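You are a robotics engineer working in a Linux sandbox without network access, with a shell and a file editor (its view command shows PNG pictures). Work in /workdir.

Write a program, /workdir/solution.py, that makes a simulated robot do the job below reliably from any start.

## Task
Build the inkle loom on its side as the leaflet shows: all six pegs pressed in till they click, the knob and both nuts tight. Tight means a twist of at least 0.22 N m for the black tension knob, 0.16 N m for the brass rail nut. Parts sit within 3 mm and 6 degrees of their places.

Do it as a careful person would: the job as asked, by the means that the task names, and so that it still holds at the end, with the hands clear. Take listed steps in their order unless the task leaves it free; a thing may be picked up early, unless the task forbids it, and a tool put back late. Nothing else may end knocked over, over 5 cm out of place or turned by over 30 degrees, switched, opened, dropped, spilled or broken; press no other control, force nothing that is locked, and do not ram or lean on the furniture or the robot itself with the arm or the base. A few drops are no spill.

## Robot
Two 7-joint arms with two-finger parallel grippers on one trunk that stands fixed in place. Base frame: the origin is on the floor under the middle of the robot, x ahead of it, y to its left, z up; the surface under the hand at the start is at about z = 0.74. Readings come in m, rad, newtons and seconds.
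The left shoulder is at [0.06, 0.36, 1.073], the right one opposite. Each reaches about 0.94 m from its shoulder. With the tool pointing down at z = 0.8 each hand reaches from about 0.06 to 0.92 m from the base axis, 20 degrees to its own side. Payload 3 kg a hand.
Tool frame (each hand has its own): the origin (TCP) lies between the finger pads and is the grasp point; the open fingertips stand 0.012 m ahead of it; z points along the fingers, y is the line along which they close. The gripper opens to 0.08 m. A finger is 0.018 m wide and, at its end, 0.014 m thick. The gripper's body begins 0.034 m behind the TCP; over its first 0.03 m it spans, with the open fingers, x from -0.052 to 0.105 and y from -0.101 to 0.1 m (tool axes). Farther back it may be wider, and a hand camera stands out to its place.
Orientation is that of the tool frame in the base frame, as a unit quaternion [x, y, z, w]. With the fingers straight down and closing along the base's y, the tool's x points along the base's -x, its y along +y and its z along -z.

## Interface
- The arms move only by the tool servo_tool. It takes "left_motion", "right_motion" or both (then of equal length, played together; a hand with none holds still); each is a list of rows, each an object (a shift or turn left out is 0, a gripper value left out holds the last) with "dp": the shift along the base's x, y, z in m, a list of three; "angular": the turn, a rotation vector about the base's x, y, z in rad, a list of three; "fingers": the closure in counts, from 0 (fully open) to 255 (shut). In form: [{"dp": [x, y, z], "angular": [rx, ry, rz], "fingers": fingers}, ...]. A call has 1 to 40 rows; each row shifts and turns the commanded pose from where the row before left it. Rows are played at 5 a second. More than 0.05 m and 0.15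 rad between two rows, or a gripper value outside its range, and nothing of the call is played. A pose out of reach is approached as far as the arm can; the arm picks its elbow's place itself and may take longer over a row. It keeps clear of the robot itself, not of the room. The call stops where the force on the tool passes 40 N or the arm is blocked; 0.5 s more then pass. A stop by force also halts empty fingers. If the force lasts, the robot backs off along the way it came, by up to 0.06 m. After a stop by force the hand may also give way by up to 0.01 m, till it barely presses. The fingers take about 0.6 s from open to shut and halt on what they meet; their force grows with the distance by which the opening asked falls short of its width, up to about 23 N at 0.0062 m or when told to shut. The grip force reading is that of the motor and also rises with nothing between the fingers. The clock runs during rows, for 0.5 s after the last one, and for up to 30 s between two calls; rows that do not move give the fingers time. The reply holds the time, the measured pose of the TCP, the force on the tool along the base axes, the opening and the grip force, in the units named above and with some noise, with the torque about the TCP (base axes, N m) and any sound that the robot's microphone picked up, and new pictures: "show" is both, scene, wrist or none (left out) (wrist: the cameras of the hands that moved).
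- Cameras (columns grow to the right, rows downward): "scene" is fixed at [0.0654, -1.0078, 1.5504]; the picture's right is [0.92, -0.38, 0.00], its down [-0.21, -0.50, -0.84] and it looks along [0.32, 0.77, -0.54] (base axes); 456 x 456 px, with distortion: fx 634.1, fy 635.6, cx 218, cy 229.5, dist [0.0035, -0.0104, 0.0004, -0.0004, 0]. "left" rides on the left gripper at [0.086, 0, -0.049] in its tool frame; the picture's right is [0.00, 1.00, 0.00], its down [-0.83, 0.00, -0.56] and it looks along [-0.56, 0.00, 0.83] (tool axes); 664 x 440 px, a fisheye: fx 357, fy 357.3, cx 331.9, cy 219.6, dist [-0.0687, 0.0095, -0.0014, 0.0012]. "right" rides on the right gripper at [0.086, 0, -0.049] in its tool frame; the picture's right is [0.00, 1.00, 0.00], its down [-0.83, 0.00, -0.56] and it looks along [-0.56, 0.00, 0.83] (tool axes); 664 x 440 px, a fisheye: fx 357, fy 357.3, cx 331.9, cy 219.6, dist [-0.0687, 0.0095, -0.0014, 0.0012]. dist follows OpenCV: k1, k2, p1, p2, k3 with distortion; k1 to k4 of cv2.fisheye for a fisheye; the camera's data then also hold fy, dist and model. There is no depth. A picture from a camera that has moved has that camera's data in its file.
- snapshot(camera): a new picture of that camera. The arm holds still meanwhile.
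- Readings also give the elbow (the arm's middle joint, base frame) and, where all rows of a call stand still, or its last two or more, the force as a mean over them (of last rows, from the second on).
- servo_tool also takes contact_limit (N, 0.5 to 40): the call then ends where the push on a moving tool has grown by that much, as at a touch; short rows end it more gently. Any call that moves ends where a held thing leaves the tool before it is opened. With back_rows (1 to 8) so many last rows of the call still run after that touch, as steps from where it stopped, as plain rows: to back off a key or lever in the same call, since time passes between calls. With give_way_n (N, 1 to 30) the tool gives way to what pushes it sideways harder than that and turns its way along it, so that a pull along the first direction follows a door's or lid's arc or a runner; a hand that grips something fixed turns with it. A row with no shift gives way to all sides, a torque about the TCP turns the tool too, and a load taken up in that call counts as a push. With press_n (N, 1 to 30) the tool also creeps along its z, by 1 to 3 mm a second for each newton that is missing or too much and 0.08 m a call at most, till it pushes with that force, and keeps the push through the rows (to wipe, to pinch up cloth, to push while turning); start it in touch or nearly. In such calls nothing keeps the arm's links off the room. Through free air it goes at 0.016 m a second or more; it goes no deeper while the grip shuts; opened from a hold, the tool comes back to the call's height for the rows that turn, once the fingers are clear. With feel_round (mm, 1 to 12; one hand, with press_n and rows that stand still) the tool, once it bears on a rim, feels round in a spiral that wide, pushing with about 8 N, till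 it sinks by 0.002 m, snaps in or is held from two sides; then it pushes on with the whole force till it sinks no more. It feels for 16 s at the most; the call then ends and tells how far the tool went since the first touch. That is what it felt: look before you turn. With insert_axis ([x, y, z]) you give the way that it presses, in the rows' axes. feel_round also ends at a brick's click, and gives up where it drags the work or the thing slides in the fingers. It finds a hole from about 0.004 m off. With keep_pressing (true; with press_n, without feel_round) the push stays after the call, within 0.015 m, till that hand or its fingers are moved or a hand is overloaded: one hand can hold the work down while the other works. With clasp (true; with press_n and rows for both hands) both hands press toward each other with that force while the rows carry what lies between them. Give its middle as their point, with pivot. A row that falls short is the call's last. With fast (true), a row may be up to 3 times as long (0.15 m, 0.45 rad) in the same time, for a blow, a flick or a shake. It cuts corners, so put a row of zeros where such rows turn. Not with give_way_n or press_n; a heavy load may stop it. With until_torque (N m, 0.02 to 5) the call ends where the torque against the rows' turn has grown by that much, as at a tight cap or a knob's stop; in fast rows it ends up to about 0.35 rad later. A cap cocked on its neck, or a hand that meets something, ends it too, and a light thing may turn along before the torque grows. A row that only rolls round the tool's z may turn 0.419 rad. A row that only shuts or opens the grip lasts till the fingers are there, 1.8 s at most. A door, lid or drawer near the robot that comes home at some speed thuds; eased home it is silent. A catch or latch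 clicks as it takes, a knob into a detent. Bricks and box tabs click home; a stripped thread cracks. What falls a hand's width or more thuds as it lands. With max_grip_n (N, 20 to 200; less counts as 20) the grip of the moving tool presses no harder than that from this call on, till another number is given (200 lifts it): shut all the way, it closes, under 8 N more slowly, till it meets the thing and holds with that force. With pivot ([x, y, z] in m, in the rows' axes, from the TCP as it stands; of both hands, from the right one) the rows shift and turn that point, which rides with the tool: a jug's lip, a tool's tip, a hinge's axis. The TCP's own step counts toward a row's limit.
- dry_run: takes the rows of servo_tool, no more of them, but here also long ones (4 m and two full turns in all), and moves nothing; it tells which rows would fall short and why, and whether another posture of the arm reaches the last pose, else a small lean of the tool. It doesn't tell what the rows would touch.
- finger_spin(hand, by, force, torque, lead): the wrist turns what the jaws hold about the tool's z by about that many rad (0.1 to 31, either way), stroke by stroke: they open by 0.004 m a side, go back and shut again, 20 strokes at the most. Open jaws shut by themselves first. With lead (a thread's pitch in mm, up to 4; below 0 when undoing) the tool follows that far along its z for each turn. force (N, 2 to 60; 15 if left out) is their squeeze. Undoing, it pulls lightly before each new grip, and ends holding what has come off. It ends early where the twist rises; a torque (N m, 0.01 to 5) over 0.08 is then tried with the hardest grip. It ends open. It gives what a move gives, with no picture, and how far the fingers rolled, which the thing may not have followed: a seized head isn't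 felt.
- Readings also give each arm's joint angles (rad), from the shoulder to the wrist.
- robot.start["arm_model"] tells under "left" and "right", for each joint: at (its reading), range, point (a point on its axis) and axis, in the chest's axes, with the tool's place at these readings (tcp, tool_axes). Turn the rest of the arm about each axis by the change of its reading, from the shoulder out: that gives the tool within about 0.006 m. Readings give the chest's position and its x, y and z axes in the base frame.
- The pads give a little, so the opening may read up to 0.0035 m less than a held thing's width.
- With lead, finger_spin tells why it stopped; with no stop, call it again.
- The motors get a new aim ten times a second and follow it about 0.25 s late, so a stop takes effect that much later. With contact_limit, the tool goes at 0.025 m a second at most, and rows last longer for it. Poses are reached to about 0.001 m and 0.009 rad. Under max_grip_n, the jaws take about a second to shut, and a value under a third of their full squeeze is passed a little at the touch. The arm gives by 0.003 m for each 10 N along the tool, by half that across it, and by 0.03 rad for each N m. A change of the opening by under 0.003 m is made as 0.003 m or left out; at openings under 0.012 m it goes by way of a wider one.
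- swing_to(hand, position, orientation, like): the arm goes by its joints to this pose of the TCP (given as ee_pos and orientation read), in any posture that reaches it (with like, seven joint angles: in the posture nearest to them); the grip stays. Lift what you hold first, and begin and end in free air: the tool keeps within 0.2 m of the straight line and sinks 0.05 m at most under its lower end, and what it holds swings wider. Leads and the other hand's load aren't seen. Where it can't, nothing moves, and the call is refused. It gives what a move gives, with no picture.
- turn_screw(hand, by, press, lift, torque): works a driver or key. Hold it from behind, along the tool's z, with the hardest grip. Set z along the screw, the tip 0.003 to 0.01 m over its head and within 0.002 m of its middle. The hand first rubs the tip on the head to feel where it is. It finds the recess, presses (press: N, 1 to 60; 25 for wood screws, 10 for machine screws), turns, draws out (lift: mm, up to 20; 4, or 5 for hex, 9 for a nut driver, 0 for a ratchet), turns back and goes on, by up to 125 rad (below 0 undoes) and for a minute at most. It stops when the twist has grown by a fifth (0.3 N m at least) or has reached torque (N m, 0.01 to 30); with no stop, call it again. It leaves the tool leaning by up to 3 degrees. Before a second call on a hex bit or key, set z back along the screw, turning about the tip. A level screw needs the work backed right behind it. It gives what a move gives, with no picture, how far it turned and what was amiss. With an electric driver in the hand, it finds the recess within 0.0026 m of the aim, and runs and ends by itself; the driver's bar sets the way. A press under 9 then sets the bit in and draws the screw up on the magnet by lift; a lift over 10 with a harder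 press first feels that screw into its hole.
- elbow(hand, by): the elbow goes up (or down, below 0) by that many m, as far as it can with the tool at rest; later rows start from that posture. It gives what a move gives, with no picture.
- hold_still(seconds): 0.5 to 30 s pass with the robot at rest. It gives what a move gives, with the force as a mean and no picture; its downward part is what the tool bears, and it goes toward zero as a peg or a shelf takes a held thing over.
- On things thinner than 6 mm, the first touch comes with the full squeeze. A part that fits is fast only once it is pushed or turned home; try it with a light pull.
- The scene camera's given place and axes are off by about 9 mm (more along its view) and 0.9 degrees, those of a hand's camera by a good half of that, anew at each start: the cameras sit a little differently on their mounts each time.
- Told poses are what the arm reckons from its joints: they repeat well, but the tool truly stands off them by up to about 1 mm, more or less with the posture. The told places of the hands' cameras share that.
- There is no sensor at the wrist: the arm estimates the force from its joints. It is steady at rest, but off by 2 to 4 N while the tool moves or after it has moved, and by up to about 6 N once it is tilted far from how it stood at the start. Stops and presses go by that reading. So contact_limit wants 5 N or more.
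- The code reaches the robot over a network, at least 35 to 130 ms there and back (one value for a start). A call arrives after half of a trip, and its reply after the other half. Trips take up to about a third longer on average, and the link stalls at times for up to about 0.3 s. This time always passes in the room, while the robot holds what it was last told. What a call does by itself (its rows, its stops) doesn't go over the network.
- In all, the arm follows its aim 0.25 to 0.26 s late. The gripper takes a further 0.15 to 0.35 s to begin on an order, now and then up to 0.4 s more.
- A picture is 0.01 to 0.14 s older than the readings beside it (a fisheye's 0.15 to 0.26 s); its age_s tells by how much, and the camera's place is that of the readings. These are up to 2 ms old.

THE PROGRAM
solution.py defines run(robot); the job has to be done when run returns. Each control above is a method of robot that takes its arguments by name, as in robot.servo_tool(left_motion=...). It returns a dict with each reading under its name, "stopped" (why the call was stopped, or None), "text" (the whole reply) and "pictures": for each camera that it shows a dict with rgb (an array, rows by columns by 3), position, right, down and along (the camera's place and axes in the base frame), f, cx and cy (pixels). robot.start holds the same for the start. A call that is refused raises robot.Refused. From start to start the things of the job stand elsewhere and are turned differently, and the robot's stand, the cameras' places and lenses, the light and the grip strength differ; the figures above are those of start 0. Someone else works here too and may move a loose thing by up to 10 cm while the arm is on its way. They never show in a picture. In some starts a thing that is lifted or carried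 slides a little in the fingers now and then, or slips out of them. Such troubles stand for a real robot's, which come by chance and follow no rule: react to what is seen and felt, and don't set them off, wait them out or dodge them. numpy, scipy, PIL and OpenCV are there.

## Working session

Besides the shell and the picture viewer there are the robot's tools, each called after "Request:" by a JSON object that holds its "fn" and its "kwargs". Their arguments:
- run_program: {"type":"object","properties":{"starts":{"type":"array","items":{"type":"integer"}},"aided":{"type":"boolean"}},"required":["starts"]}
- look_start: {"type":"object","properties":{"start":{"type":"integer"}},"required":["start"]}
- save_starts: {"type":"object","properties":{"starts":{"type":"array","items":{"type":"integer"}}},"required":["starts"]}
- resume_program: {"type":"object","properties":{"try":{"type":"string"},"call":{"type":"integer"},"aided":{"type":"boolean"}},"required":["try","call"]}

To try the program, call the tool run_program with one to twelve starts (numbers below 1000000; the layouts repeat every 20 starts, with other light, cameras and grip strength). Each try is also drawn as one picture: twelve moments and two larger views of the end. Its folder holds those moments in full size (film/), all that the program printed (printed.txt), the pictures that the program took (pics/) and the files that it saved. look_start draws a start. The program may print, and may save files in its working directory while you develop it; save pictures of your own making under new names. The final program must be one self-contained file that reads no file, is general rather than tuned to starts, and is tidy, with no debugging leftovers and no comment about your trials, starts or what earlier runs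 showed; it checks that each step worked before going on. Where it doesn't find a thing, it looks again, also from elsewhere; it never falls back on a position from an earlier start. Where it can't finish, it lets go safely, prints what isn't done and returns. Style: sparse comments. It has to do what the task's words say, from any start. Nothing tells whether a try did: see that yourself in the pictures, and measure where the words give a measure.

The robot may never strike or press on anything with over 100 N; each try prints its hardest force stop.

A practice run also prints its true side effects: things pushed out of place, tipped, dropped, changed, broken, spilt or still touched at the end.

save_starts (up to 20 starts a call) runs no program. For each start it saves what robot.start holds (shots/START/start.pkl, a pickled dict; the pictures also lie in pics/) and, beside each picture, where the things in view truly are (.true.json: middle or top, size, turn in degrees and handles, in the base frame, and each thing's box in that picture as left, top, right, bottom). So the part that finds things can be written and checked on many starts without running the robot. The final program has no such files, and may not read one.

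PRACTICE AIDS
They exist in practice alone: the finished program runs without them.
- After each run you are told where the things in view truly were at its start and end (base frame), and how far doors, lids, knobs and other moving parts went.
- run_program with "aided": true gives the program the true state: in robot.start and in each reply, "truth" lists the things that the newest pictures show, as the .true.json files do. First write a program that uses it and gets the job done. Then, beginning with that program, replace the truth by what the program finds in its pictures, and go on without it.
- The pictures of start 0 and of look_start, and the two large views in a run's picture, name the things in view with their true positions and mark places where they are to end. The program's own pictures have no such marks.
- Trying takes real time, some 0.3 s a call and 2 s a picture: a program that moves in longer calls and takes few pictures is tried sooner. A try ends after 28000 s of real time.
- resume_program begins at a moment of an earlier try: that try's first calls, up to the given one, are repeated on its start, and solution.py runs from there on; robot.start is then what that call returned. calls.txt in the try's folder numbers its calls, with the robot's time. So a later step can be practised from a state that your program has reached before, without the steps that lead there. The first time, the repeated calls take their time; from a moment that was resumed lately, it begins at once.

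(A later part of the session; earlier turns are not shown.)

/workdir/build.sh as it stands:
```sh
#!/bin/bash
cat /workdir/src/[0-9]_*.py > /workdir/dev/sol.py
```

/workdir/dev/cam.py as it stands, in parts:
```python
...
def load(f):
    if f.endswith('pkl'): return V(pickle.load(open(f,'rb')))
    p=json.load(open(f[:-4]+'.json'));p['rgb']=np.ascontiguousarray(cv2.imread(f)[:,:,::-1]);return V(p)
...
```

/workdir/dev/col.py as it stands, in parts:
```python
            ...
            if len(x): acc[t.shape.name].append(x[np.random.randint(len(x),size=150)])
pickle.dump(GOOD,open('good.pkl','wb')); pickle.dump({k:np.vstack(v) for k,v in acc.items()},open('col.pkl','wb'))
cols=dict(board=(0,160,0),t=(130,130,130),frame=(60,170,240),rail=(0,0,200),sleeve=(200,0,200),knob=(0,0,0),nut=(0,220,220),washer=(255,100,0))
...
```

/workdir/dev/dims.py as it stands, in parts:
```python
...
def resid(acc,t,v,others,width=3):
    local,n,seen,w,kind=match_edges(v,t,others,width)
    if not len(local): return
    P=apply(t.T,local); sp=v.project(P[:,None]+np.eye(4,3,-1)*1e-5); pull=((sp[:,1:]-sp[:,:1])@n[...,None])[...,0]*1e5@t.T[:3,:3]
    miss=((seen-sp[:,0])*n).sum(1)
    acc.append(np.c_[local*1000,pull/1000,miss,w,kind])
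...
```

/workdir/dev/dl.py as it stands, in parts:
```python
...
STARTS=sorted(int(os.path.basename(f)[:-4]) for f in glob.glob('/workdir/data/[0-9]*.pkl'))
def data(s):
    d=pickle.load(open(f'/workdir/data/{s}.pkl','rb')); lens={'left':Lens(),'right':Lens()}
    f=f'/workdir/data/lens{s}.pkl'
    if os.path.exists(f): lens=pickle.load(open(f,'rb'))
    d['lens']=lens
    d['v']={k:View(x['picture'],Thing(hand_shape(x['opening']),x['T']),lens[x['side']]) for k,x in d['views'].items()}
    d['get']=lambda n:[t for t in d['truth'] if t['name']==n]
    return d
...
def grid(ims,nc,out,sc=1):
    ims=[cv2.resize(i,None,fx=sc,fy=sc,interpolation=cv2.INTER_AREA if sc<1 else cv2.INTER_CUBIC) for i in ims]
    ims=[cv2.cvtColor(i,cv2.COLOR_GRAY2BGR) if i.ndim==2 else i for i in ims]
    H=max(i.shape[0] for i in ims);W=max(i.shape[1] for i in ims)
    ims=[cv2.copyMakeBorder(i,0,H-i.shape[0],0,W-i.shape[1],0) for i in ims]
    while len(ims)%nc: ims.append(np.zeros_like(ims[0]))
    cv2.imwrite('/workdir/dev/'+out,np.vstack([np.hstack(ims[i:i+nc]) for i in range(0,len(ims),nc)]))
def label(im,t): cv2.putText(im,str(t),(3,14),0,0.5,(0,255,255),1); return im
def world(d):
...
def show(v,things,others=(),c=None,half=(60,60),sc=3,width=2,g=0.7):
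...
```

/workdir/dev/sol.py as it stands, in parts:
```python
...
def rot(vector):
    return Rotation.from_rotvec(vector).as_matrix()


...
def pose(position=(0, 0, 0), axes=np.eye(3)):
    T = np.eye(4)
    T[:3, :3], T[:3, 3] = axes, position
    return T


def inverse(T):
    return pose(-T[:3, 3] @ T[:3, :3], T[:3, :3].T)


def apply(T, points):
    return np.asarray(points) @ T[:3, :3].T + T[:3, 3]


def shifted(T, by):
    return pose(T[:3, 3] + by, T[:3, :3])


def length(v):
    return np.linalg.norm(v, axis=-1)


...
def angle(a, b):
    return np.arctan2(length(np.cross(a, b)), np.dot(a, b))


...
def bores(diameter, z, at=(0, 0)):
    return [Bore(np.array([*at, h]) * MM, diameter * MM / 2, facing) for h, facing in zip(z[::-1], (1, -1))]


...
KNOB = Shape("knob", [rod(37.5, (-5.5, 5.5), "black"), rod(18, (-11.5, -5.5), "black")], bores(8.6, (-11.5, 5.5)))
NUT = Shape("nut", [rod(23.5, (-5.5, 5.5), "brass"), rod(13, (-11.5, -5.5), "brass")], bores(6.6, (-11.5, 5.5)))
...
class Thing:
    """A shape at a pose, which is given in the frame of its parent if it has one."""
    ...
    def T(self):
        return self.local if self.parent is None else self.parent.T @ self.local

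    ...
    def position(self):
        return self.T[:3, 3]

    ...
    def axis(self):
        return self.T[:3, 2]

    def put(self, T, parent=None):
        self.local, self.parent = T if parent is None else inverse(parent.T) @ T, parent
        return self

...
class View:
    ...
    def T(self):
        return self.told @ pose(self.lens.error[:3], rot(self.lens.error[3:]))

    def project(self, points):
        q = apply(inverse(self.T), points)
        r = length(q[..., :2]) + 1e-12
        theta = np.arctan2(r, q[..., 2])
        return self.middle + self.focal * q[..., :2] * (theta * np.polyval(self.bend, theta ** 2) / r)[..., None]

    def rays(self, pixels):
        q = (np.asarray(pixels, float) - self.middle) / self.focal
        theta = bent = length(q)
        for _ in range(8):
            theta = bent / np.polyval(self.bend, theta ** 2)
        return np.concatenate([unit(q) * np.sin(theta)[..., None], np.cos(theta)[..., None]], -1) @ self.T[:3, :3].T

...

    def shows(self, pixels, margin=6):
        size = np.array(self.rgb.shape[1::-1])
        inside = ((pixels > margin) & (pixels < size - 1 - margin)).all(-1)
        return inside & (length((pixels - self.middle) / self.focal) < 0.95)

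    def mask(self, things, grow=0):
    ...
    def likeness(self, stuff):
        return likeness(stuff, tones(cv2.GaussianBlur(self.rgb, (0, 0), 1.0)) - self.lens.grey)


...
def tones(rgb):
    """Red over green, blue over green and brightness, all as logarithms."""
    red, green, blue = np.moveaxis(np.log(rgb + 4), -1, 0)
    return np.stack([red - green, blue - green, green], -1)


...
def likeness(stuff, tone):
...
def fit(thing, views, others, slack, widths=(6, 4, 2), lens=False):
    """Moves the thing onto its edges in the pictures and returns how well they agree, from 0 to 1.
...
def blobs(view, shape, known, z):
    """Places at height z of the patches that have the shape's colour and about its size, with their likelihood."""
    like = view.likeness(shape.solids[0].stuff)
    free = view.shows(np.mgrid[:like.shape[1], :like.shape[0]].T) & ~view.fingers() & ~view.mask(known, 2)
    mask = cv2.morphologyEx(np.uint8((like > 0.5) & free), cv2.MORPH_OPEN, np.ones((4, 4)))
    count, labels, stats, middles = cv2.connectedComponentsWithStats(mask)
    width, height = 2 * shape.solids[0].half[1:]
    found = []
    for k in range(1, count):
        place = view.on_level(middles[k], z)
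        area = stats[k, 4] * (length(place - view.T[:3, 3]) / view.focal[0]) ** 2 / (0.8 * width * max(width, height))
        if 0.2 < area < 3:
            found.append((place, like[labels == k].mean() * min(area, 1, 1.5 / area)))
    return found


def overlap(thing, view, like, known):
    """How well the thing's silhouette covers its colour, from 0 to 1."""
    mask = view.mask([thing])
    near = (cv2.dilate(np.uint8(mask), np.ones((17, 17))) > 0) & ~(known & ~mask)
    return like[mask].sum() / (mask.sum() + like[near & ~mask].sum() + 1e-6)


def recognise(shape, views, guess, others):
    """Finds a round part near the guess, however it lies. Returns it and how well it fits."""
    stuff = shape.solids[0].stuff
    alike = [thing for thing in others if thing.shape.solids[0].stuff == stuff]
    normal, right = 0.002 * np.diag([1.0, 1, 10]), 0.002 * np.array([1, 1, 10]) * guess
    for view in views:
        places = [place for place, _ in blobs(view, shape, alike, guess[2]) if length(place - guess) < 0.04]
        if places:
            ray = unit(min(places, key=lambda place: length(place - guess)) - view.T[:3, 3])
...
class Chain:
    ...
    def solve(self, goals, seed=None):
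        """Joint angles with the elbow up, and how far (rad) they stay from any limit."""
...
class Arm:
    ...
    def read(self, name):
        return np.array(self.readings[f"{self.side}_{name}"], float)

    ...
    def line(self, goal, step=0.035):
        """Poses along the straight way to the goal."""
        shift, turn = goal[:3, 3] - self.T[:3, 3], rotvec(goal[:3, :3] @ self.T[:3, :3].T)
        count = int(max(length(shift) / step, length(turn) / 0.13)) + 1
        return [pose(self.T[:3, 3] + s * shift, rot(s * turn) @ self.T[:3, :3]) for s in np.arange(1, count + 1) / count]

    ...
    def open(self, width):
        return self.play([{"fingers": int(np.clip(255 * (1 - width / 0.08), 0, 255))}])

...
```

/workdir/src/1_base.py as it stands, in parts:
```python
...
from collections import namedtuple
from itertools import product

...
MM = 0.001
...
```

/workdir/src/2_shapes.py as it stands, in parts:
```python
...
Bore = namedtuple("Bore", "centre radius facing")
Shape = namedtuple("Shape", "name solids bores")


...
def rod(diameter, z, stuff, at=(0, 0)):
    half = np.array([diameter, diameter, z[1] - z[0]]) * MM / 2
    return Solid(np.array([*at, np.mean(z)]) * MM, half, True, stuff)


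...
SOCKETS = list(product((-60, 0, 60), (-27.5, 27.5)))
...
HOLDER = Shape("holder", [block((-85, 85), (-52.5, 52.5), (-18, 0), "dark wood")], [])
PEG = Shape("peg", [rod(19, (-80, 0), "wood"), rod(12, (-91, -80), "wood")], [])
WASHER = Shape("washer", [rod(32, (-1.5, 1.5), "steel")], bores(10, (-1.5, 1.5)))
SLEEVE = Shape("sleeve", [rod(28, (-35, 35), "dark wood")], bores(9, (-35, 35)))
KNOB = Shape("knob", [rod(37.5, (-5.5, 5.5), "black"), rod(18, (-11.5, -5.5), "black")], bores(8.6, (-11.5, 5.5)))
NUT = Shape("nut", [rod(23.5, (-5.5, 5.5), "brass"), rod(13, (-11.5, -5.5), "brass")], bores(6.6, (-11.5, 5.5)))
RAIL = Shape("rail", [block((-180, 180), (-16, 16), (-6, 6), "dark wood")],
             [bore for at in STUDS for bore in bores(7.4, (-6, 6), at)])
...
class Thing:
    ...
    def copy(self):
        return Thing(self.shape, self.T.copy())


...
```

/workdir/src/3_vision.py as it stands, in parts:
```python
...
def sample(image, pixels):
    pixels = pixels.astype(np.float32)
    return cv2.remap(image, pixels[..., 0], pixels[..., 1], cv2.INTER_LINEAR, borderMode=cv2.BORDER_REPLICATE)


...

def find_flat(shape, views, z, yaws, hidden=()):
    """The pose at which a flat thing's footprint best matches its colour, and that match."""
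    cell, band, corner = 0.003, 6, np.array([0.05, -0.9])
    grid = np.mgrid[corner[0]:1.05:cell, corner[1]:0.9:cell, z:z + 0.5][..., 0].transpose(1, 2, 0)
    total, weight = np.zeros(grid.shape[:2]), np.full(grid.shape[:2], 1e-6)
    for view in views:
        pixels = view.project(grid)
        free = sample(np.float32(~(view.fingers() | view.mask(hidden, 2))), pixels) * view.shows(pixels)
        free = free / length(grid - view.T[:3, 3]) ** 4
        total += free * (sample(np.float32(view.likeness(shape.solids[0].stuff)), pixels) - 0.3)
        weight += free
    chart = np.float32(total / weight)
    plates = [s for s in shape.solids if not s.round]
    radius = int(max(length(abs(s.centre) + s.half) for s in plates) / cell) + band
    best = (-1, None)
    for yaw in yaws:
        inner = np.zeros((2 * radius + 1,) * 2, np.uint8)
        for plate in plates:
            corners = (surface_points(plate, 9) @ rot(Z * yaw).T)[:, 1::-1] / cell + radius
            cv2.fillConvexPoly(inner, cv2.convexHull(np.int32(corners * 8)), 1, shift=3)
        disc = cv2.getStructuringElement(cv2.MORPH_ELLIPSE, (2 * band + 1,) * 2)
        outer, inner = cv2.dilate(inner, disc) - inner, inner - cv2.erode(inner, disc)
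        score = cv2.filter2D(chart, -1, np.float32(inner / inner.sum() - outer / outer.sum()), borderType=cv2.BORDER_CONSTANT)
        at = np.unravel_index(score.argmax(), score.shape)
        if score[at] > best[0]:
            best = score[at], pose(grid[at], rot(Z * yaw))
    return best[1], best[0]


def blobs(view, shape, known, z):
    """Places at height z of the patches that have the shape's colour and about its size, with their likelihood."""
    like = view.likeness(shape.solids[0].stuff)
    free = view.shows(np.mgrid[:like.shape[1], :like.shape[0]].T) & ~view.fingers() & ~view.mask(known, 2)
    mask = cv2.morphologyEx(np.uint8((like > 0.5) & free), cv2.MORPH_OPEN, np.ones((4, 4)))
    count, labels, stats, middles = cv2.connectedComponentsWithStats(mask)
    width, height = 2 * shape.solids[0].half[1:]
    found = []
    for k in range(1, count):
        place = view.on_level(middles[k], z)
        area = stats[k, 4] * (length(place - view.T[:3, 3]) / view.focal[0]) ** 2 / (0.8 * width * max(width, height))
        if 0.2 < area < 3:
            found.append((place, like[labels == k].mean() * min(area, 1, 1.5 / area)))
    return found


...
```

View /workdir/dev/a.png

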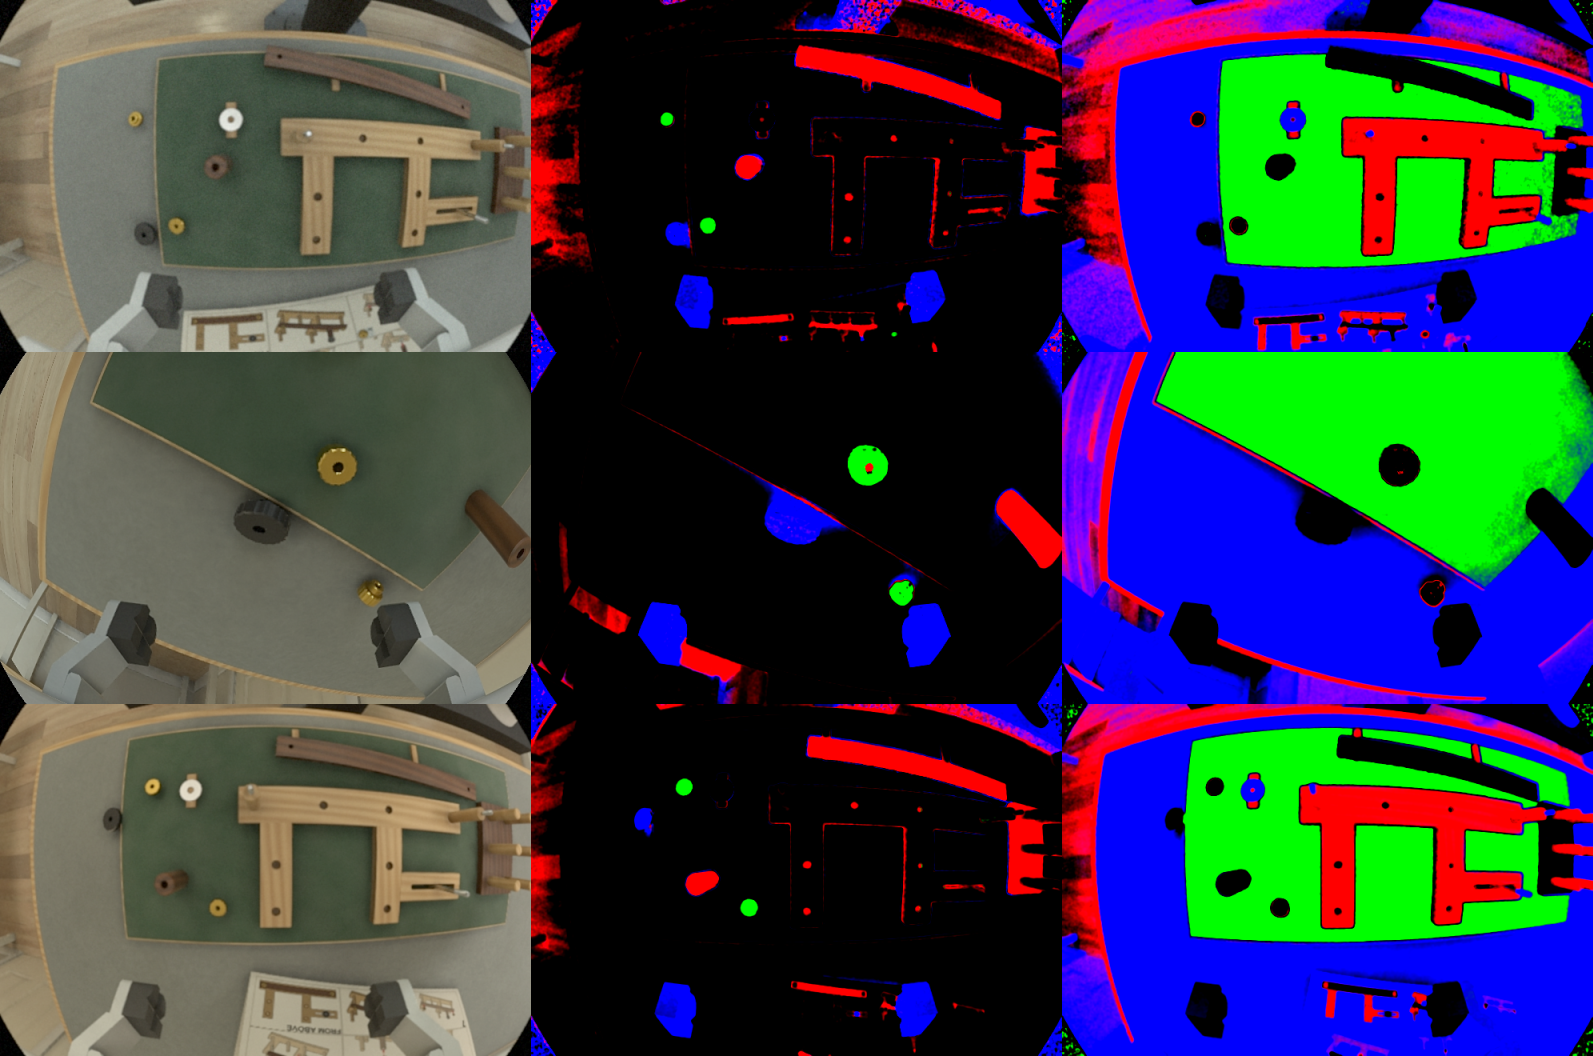

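```bash
cd /workdir/src
python3 - <<'EOF'
s=open('3_vision.py').read()
i=s.index('def recognise(')
s=s[:i]+'''def crossing(views, pixels, near):
    """The point where the pixels' sight lines meet, drawn weakly toward near."""
    normal, right = 1e-3 * np.eye(3), 1e-3 * near
    for view, pixel in zip(views, pixels):
        ray = view.rays(pixel)
        across = np.eye(3) - np.outer(ray, ray)
        normal, right = normal + across, right + across @ view.T[:3, 3]
    return np.linalg.solve(normal, right)


def darkest_spot(view, shape, place):
    scale = view.focal[0] / length(place - view.T[:3, 3])
    light, size = tones(view.rgb)[..., 2], shape.bores[0].radius * scale
    contrast = cv2.GaussianBlur(light, (0, 0), 1.5 * size) - cv2.GaussianBlur(light, (0, 0), 0.5 * size)
    contrast[length(view.pixels() - view.project(place)) > shape.solids[0].half.max() * scale] = 0
    return np.unravel_index(contrast.argmax(), contrast.shape)[::-1]


def recognise(shape, views, guess, others):
    """Finds a round part near the guess, however it lies. Returns it and how well it fits."""
    stuff = shape.solids[0].stuff
    alike = [thing for thing in others if thing.shape.solids[0].stuff == stuff]
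    seen = [[place for place, _ in blobs(view, shape, alike, guess[2]) if length(place - guess) < 0.05] for view in views]
    pixels = [view.project(min(places, key=lambda place: length(place - guess), default=guess)) for view, places in zip(views, seen)]
    middle = crossing(views, pixels, guess)
    colours = [(view, view.likeness(stuff), view.mask(alike, 2)) for view in views]

    def cover(thing):
        return np.mean([overlap(thing, *colour) for colour in colours])

    def turns(tilts):
        return [rot(Z * yaw) @ rot(Y * tilt) for tilt in np.radians(tilts)
                for yaw in np.radians(np.arange(0, 360, 30 if 0 < tilt < 3 else 360))]

    trials = []
    for axes in turns({"sleeve": (0, 90), "washer": (0,), "peg": (90,)}.get(shape.name, (0, 45, 90, 180))):
        thing = Thing(shape, pose(middle - axes @ shape.solids[0].centre, axes))
        centres = [view.pixels()[view.mask([thing])] for view in views]
        if all(len(c) for c in centres):
            trials.append(thing.put(shifted(thing.T, middle - crossing(views, [c.mean(0) for c in centres], middle))))
    groups = [trials]
    if shape in (KNOB, NUT):
        mouth = crossing(views, [darkest_spot(view, shape, middle) for view in views], middle)
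        groups.append([Thing(shape, pose(mouth - axes @ shape.bores[int(axes[2, 2] < 0)].centre, axes)) for axes in turns((0, 25, 180))])
    scored = [(0.0, Thing(shape, pose(guess)))]
    for group in groups:
        for thing in sorted(group, key=lambda thing: -cover(thing) - (abs(thing.axis[2]) > 0.99))[:7]:
            quality = fit(thing, views, others, (6, 6, 6, 20, 20, 20), (6, 4, 3, 2))
            scored.append((quality * np.sqrt(cover(thing)), thing))
    scored.sort(key=lambda pair: -pair[0])
    global DEBUG; DEBUG = scored
    return scored[0][::-1]


'''
s=s.replace("view.shows(np.mgrid[:like.shape[1], :like.shape[0]].T)","view.shows(view.pixels())")
s=s.replace('''    def shows(self''','''    def pixels(self):
        return np.mgrid[:self.rgb.shape[1], :self.rgb.shape[0]].T

    def shows(self''')
s=s.replace("if shape in (KNOB, NUT):",'if shape.name in ("knob", "nut"):')
open('3_vision.py','w').write(s)
EOF
../build.sh; cd ../dev
cat > tp.py <<'EOF'
from dl import *
import sol,collections
ims=[]; RES={}; out=collections.defaultdict(list)
for s in STARTS:
    d=data(s); w=world(d); V=d['v']; known=[t for k,t in w.items() if not k.startswith('part') and k!='board']
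    for i,p in enumerate(d['parts']):
        t=w[f'part{i}']; vs=[V[f'part{i}_{k}'] for k in range(2)]; t0=time.time()
        ov=V['over_right']; bl=[(a,b) for a,b in blobs(ov,t.shape,known,t.position[2]) if abs(apply(inverse(w['board'].T),a))[0]<0.2 and abs(apply(inverse(w['board'].T),a))[1]<0.57]
        th,q=recognise(t.shape,vs,t.position+[0.005,-0.005,0],known+[w['board']])
        alt=[a for a,b in sol.DEBUG if min(angle(b.axis,th.axis),np.pi-angle(b.axis,th.axis) if t.shape.name in('sleeve','washer') else 9)>0.3]+[0]
        c=th.position-th.axis*0.003*(t.shape.name in ('knob','nut')); e=(c-p['centre'])*1000; tl=np.degrees(angle(th.axis,Z))
        out[t.shape.name].append('%d:q%.2f/%.2f t%d/%d e%.1f/%.1f b%s'%(s,q,alt[0],p['tilt'],tl,length(e[:2]),e[2],''.join('+' if length(a-t.position)<0.012 else '-' for a,b in sorted(bl,key=lambda x:-x[1]))))
        RES[s,i]=th.T
        if abs(p['tilt']-tl)>4 or length(e)>2.5 or q<0.45 or q<alt[0]*1.15: ims+=[label(show(v,[th],known,half=(42,42),sc=2.2),s) for v in vs]
for k,o in out.items(): print(k,'  '.join(o))
pickle.dump(RES,open('parts.pkl','wb'))
grid(ims[:40],10,'a.png')
EOF
time python3 tp.py
```

```text
washer 2:q0.68/0.00 t0/0 e0.5/0.1 b+  3:q0.72/0.00 t0/1 e0.7/0.4 b+-  4:q0.66/0.00 t0/2 e1.2/1.0 b+  5:q0.72/0.00 t0/1 e0.3/0.6 b--+  6:q0.70/0.00 t0/1 e1.0/-0.6 b+  11:q0.72/0.00 t0/0 e1.4/1.0 b--+  13:q0.68/0.00 t0/1 e0.3/0.1 b+  14:q0.64/0.00 t0/0 e0.7/1.0 b+  16:q0.66/0.00 t0/0 e0.6/0.9 b+  18:q0.69/0.00 t0/2 e0.8/0.6 b--+  19:q0.67/0.00 t0/2 e0.6/0.9 b+  35:q0.65/0.00 t0/2 e0.5/0.5 b+
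sleeve 2:q0.75/0.05 t0/0 e0.7/-1.5 b+  3:q0.72/0.08 t0/0 e0.9/-0.9 b+  4:q0.30/0.07 t90/87 e4.3/7.4 b+  5:q0.72/0.12 t0/0 e0.4/-0.5 b+  6:q0.66/0.09 t0/0 e0.7/-0.9 b+  11:q0.73/0.12 t0/0 e1.4/-1.4 b+-  13:q0.78/0.08 t0/0 e0.9/-1.4 b+  14:q0.78/0.10 t0/0 e0.7/-0.8 b+  16:q0.79/0.12 t0/0 e0.6/-0.8 b+  18:q0.66/0.11 t0/0 e0.9/-0.6 b+-  19:q0.55/0.14 t0/0 e0.5/0.1 b+-  35:q0.69/0.12 t0/0 e0.6/0.5 b+-
knob 2:q0.50/0.38 t0/2 e0.5/0.3 b+  3:q0.53/0.39 t0/1 e1.1/0.6 b+  4:q0.49/0.33 t0/3 e1.5/0.8 b+-  5:q0.50/0.37 t10/12 e0.2/0.0 b+  6:q0.49/0.39 t0/1 e0.5/1.1 b+  11:q0.53/0.36 t9/10 e0.8/-0.5 b+  13:q0.58/0.39 t27/28 e1.2/-0.4 b+  14:q0.47/0.32 t0/3 e1.3/1.2 b+  16:q0.53/0.39 t0/0 e0.5/0.4 b+  18:q0.55/0.37 t30/29 e1.0/0.5 b+  19:q0.40/0.29 t0/2 e1.6/1.1 b+  35:q0.53/0.36 t0/2 e0.3/1.1 b+
nut 2:q0.44/0.28 t90/88 e0.5/-0.1 b-+  2:q0.72/0.57 t0/2 e0.3/0.1 b+-  3:q0.59/0.54 t180/176 e0.4/-0.8 b-+  3:q0.70/0.46 t0/9 e2.3/0.2 b+-  4:q0.70/0.51 t0/3 e1.4/0.9 b-+  4:q0.71/0.54 t0/2 e1.7/0.4 b+-  5:q0.69/0.47 t0/0 e0.2/-0.0 b-+  5:q0.72/0.54 t0/2 e0.5/-0.1 b+-  6:q0.74/0.56 t0/3 e1.2/0.3 b+-  6:q0.66/0.49 t0/3 e1.0/0.2 b-+  11:q0.69/0.54 t0/5 e0.9/-0.0 b+-  11:q0.69/0.54 t0/3 e1.4/-0.0 b-+  13:q0.49/0.29 t90/89 e0.4/0.2 b-  13:q0.72/0.54 t0/3 e0.3/-0.3 b+  14:q0.69/0.55 t0/1 e0.4/0.6 b+  14:q0.48/0.30 t90/95 e0.5/1.6 b-  16:q0.70/0.50 t0/0 e0.4/0.5 b+  16:q0.67/0.48 t0/1 e0.3/0.7 b-  18:q0.71/0.55 t0/2 e0.5/0.2 b+-  18:q0.73/0.54 t0/1 e1.0/0.5 b-+  19:q0.54/0.53 t180/178 e0.6/-0.4 b-+  19:q0.71/0.53 t0/1 e0.5/1.0 b+-  35:q0.69/0.53 t0/3 e0.8/1.2 b-+  35:q0.72/0.56 t0/2 e1.1/1.2 b+-
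real	0m25.517s
user	0m24.272s
sys	0m1.413s
```

View /workdir/dev/a.png

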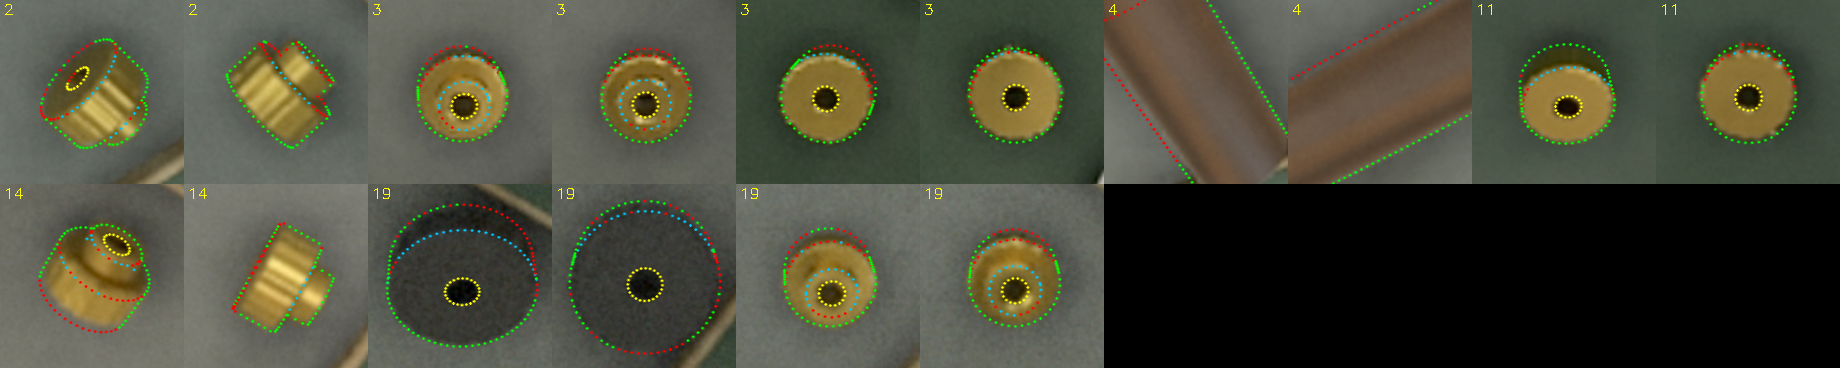

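```bash
cd /workdir/dev
cat > dims2.py <<'EOF'
from dl import *
import collections
from dims import resid
P=pickle.load(open('good.pkl','rb')); acc=collections.defaultdict(list)
for s in STARTS:
    d=data(s); w=world(d); V=d['v']
    for i,p in enumerate(d['parts']):
        t=w[f'part{i}'].put(P[s,i]); vs=[V[f'part{i}_{k}'] for k in range(2)]
        fit(t,vs,[],(2,2,2)+((0,0,0) if p['tilt'] in (0,180) else (5,5,5)),(4,3,2))
        for v in vs: resid(acc[t.shape.name+('T' if p['tilt']>45 else '')],t,v,[],4)
for n,A in acc.items():
    A=np.vstack(A); A=A[A[:,7]>0.3]; r=length(A[:,:2]); rad=(A[:,3:5]*A[:,:2]).sum(1)/r
    keys=np.c_[r.round(2),np.where(np.isin(A[:,2].round(2),[-35,35,-1.5,1.5,-5.5,5.5,-11.5]),A[:,2].round(2),99)]
    for k in np.unique(keys,axis=0):
        m=(keys==k).all(1)
        if m.sum()<25: continue
        J=np.c_[rad[m],A[m,5]]; y=A[m,6]; w=np.ones(len(y))
        for _ in range(5):
            x=np.linalg.solve(J.T@(J*w[:,None])+np.eye(2)*0.5,J.T@(w*y)); e=y-J@x; w=1/(1+(e/0.6)**2)
        print(n,'r,z',k,m.sum(),'dr,dz',x.round(2),'res',np.median(abs(e)).round(2))
EOF
python3 dims2.py; cd ..; python3 - <<'EOF'
import sys; sys.path.insert(0,'dev')
from dl import *
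ims=[]
for f,c in (('006_start0/nut_own',(332,350)),('006_start0/nut_side',None),('009_start0/knob_own',(332,350)),('009_start0/knob_side',None),('009_start0/sleeve_side',None),('005_start0/a0',(332,290)),('005_start0/a2',None),('005_start0/a3',None)):
    p=pickle.load(open(f'runs/{f}.pkl','rb')); c=c or (332,220)
    im=(255*(p['rgb'][:,:,::-1]/255)**0.6).astype(np.uint8)
    ims.append(label(cv2.warpAffine(im,np.array([[2.2,0,-(c[0]-100)*2.2],[0,2.2,-(c[1]-110)*2.2]]),(440,484),flags=cv2.INTER_CUBIC),f))
grid(ims,4,'a.png')
EOF
```

```text
washer r,z [5.  1.5] 671 dr,dz [-0.38 -0.58] res 0.38
washer r,z [16.  -1.5] 615 dr,dz [-0.09  2.48] res 0.34
washer r,z [16.   1.5] 872 dr,dz [-0.17  0.36] res 0.16
washer r,z [16. 99.] 48 dr,dz [-0.08 -0.  ] res 0.21
sleeve r,z [ 4.5 35. ] 550 dr,dz [0.01 0.13] res 0.28
sleeve r,z [ 14. -35.] 493 dr,dz [-0.23  2.34] res 0.29
sleeve r,z [14. 35.] 996 dr,dz [-0.06 -0.35] res 0.27
sleeve r,z [14. 99.] 1700 dr,dz [-0.17 -0.  ] res 0.31
knob r,z [4.3 5.5] 584 dr,dz [-0.08  0.15] res 0.24
knob r,z [18.75 -5.5 ] 412 dr,dz [-0.79 -0.06] res 1.13
knob r,z [18.75  5.5 ] 1212 dr,dz [-0.28 -0.2 ] res 0.58
knob r,z [18.75 99.  ] 268 dr,dz [-0.11  0.  ] res 0.59
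nutT r,z [  3.3 -11.5] 87 dr,dz [0.01 0.04] res 0.26
nutT r,z [3.3 5.5] 31 dr,dz [-0.04 -0.07] res 0.16
nutT r,z [  6.5 -11.5] 166 dr,dz [0.31 0.28] res 0.85
nutT r,z [ 6.5 99. ] 26 dr,dz [0.58 0.  ] res 0.58
nutT r,z [11.75 -5.5 ] 249 dr,dz [-0.22  0.5 ] res 0.61
nutT r,z [11.75  5.5 ] 196 dr,dz [-0.98 -0.1 ] res 0.72
nutT r,z [11.75 99.  ] 111 dr,dz [-0.09  0.  ] res 0.34
nut r,z [3.3 5.5] 701 dr,dz [-0.16  0.3 ] res 0.22
nut r,z [11.75 -5.5 ] 643 dr,dz [-1.05 -0.09] res 0.6
nut r,z [11.75  5.5 ] 1307 dr,dz [-0.06 -0.35] res 0.22
nut r,z [11.75 99.  ] 471 dr,dz [-0.13 -0.  ] res 0.3
sleeveT r,z [  4.5 -35. ] 25 dr,dz [-0.46  0.19] res 0.28
sleeveT r,z [ 14. -35.] 67 dr,dz [-1.07 -0.35] res 0.75
sleeveT r,z [14. 35.] 43 dr,dz [ 0.32 -1.13] res 0.28
sleeveT r,z [14. 99.] 161 dr,dz [-0.33 -0.  ] res 0.47
```

View /workdir/dev/a.png

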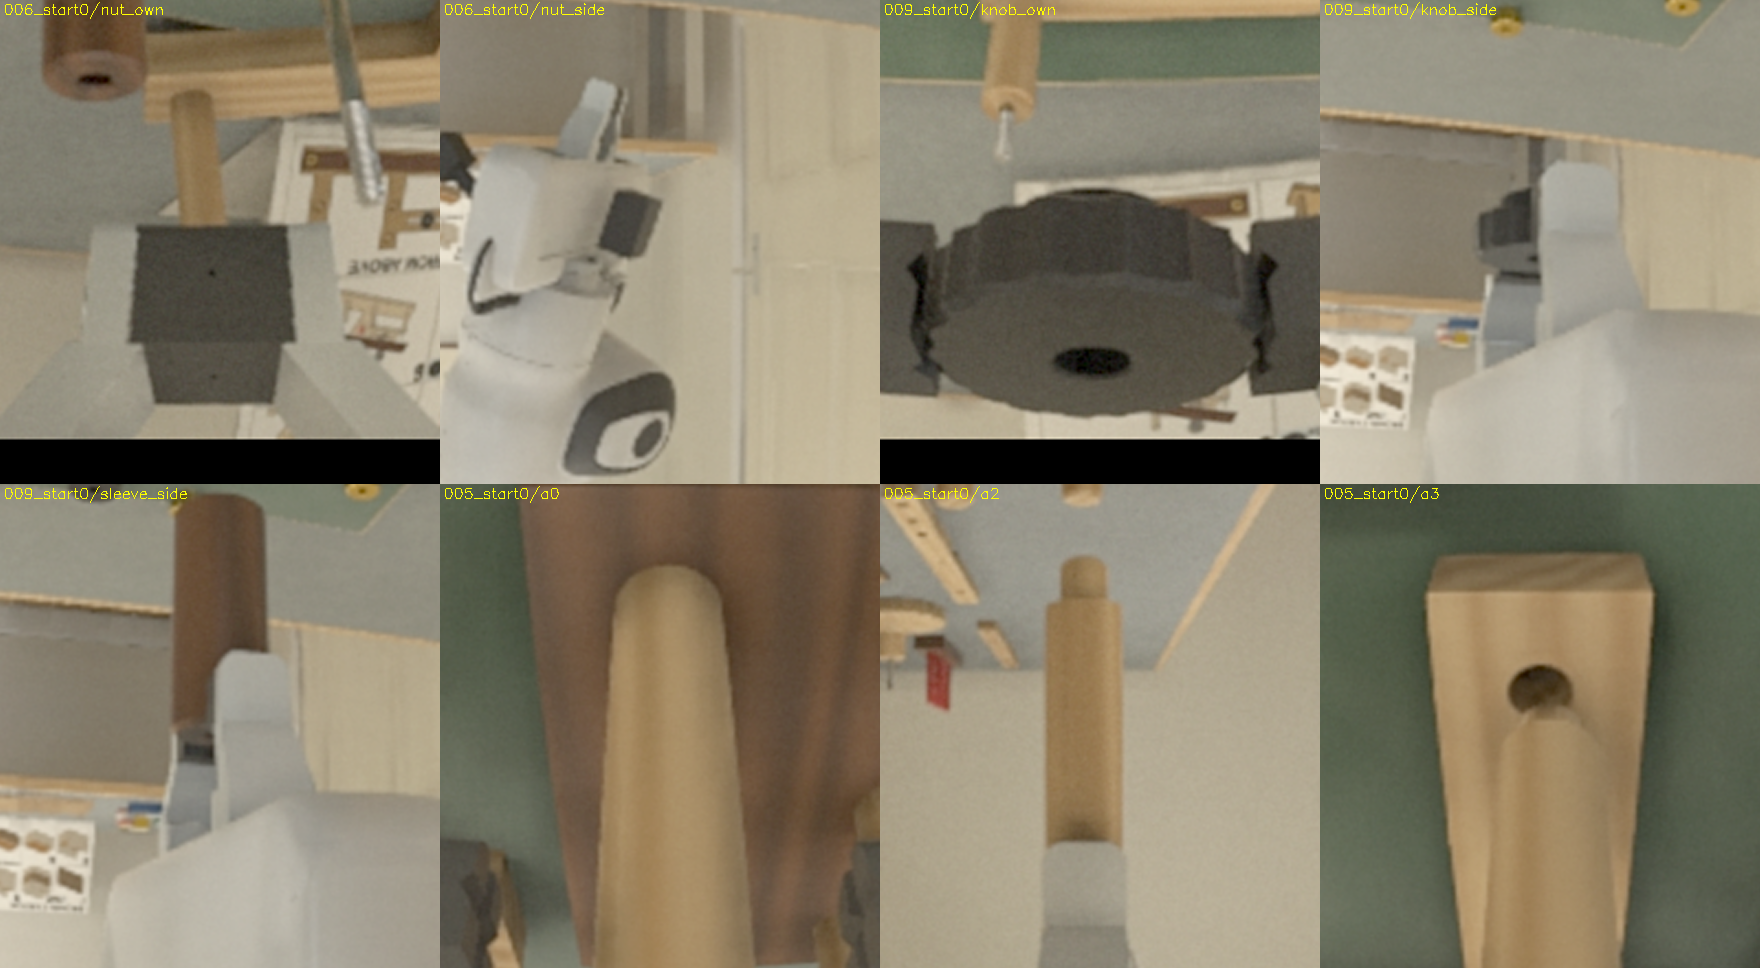

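```bash
cd /workdir/src
python3 - <<'EOF'
s=open('2_shapes.py').read()
s=s.replace('''KNOB = Shape("knob", [rod(37.5, (-5.5, 5.5), "black"), rod(18, (-11.5, -5.5), "black")], bores(8.6, (-11.5, 5.5)))
NUT = Shape("nut", [rod(23.5, (-5.5, 5.5), "brass"), rod(13, (-11.5, -5.5), "brass")], bores(6.6, (-11.5, 5.5)))''',
'''KNOB = Shape("knob", [rod(37, (-4.7, 5.2), "black"), rod(19, (-11.5, -4.7), "black")], bores(8.5, (-11.5, 5.5)))
NUT = Shape("nut", [rod(23.2, (-4.7, 5.2), "brass"), rod(14, (-11.5, -4.7), "brass")], bores(6.4, (-11.5, 5.5)))''')
s=s.replace('rod(32, (-1.5, 1.5), "steel")], bores(10,','rod(31.8, (-1.5, 1.5), "steel")], bores(9.5,').replace('rod(28, (-35, 35)','rod(27.8, (-35, 35)')
s=s.replace("Shape = namedtuple(\"Shape\", \"name solids bores\")\n","\n\n@dataclass(eq=False)\nclass Shape:\n    name: str\n    solids: list\n    bores: list = ()\n")
open('2_shapes.py','w').write(s)
s=open('1_base.py').read()
s=s.replace("from itertools","from dataclasses import dataclass\nfrom itertools")
open('1_base.py','w').write(s)
s=open('3_vision.py').read()
s=s.replace('def find_flat(shape, views, z, yaws, hidden=()):','def find_flat(shape, views, z, yaws, hidden=(), allowed=None):')
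s=s.replace('''    chart = np.float32(total / weight)
''','''    chart = np.float32(total / weight if allowed is None else np.where(allowed(grid), total / weight, -0.3))
''')
s=s.replace('''def blobs(''','''def fit_best(thing, nudges, views, others, slack, widths=(6, 4, 2)):
    """Fits from several first poses and keeps the best."""
    trials = [Thing(thing.shape, None).put(T, thing.parent) for T in nudges]
    qualities = [fit(trial, views, others, slack, widths) for trial in trials]
    thing.local = trials[np.argmax(qualities)].local
    return max(qualities)


def blobs(''')
open('3_vision.py','w').write(s)
EOF
../build.sh; cd ../dev
cat > t.py <<'EOF'
from dl import *
ims=[];tops=[]
for s in STARTS:
    d=data(s); w=world(d); V=d['v']; ov=[V['over_left'],V['over_right']]
    b=w['board']; qb=fit(b,ov,[w['frame'],w['holder'],w['rail']],(10,10,0,0,0,3),(8,4,2))
    al=lambda P:(abs(apply(inverse(b.T),P)[...,:2]+[0.005,0])<[0.205,0.57]).all(-1)
    pegs=[t for k,t in w.items() if k.startswith('peg')]
    H,sh=find_flat(HOLDER,ov,0.768,np.radians(np.arange(0,180,5)),[w['frame']],al); h=Thing(HOLDER,H)
    P=[Thing(PEG,pose(np.array([*a,79])*MM),h) for a in SOCKETS]
    hv=[V['holder0'],V['holder1']]
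    qh=fit(h,hv,P+[w['frame']],(10,10,1,0,0,5),(12,6,4,2))
    qp=[];ep=[]
    for p in P:
        p0=p.position; qp.append(fit(p,hv,[o for o in P if o is not p]+[h,w['frame']],(2,2,2,1,1,0))); ep.append(p.position-p0)
    R,sr=find_flat(RAIL,ov,0.764,np.radians(np.arange(0,180,3)),[w['frame'],h]+P,al); r=Thing(RAIL,shifted(R,-Z*0.004)); rv=[V['rail0'],V['rail1']]
    qr=fit_best(r,[r.T@pose(axes=rot(X*a)) for a in (0,0.4,-0.4)],rv,[w['frame'],h,b]+P,(10,10,10,20,20,20),(12,8,5,3,2))
    print(s,'board %.2f'%qb,'holder %.2f %.2f'%(sh,qh),((h.position-w['holder'].position)*1000).round(1),'pegs',np.round([min(qp),max(qp)],2),(np.mean(ep,0)*1000).round(1),'rail %.2f %.2f'%(sr,qr),((r.position-w['rail'].position)*1000).round(1),'roll %.1f pitch %.1f'%tuple(np.degrees(np.arcsin(r.T[2,1::-1]))),'xb',apply(inverse(b.T),r.position)[0].round(3))
    if s in (2,6,16,3): ims.append(label(show(rv[1],[r],[w['frame'],h,b]+P,c=(332,220),half=(330,140),sc=1.3),s))
    if s in (14,35,4):
        g=np.mgrid[-0.25:-0.02:0.001,-0.42:0.42:0.001,0.005:1][...,0].transpose(1,2,0); v=ov[1]
        im=np.uint8(sample(v.rgb,v.project(apply(b.T,g)))[...,::-1]).copy()
        for x in range(0,230,50): cv2.line(im,(0,x),(10,x),(0,255,255))
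        for y in range(20,840,100): cv2.line(im,(y,220),(y,230),(0,255,255))
        ims.append(label(im,s))
grid(ims,2,'a.png')
EOF
python3 t.py
```

```text
2 board 0.53 holder 0.67 0.82 [-1.2  0.1  0. ] pegs [0.46 0.71] [ 0.1  0.2 -1.8] rail 0.81 0.91 [-1.1  0.2 -0.7] roll -30.9 pitch -2.1 xb -0.159
3 board 0.55 holder 0.73 0.87 [1.1 0.2 0.2] pegs [0.5  0.68] [ 0.1  0.3 -1.7] rail 0.90 0.82 [0.6 0.4 0.2] roll 0.0 pitch 1.9 xb -0.139
4 board 0.33 holder 0.74 0.70 [1.1 0.  0. ] pegs [0.51 0.7 ] [-0.1  0.1 -1.5] rail 0.86 0.81 [1.2 0.3 0.4] roll 1.1 pitch 1.9 xb -0.147
5 board 0.49 holder 0.56 0.82 [-0.4  0.2 -0.5] pegs [0.67 0.82] [-0.2  0.2 -1.7] rail 0.90 0.79 [ 0.  -0.2 -0.1] roll -0.7 pitch 0.0 xb -0.102
6 board 0.55 holder 0.72 0.80 [ 0.4 -0.8 -0.1] pegs [0.58 0.75] [-0.2  0.3 -1.5] rail 0.84 0.71 [-0.1 -0.4 -0.6] roll -21.0 pitch -0.3 xb -0.172
11 board 0.52 holder 0.64 0.80 [-0.4  1.7 -0.3] pegs [0.45 0.73] [ 0.1 -0.2 -2. ] rail 0.83 0.89 [-0.4  1.8 -0.4] roll -35.2 pitch 0.4 xb -0.165
13 board 0.49 holder 0.67 0.82 [0.4 1.3 0.6] pegs [0.74 0.82] [-0.1  0.4 -1.4] rail 0.95 0.83 [-0.2 -0.  -0.1] roll -2.7 pitch 0.2 xb -0.133
14 board 0.35 holder 0.69 0.82 [-1.2 -1.   0.1] pegs [0.43 0.58] [ 0.1  0.2 -1.6] rail 0.83 0.79 [-0.4  0.2 -0.4] roll -25.5 pitch 0.0 xb -0.168
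16 board 0.53 holder 0.67 0.87 [-0.9  1.3 -0.3] pegs [0.52 0.86] [-0.   0.1 -2.1] rail 0.86 0.82 [-0.6  1.3 -0.4] roll -2.3 pitch -1.5 xb -0.121
18 board 0.41 holder 0.62 0.86 [ 0.4 -1.4  0.2] pegs [0.51 0.69] [-0.   0.4 -1.5] rail 0.89 0.84 [ 0.1  0.4 -0. ] roll -1.4 pitch -0.0 xb -0.133
19 board 0.32 holder 0.63 0.80 [-0.5  1.6 -0.4] pegs [0.62 0.81] [-0.2 -0.2 -2.2] rail 0.91 0.80 [-0.8  0.5  0.4] roll -0.4 pitch 0.1 xb -0.122
35 board 0.54 holder 0.71 0.86 [-0.6  0.5  0.2] pegs [0.61 0.74] [-0.1  0.1 -1.8] rail 0.82 0.82 [-0.6 -0.   0.1] roll 0.2 pitch 0.1 xb -0.146
```

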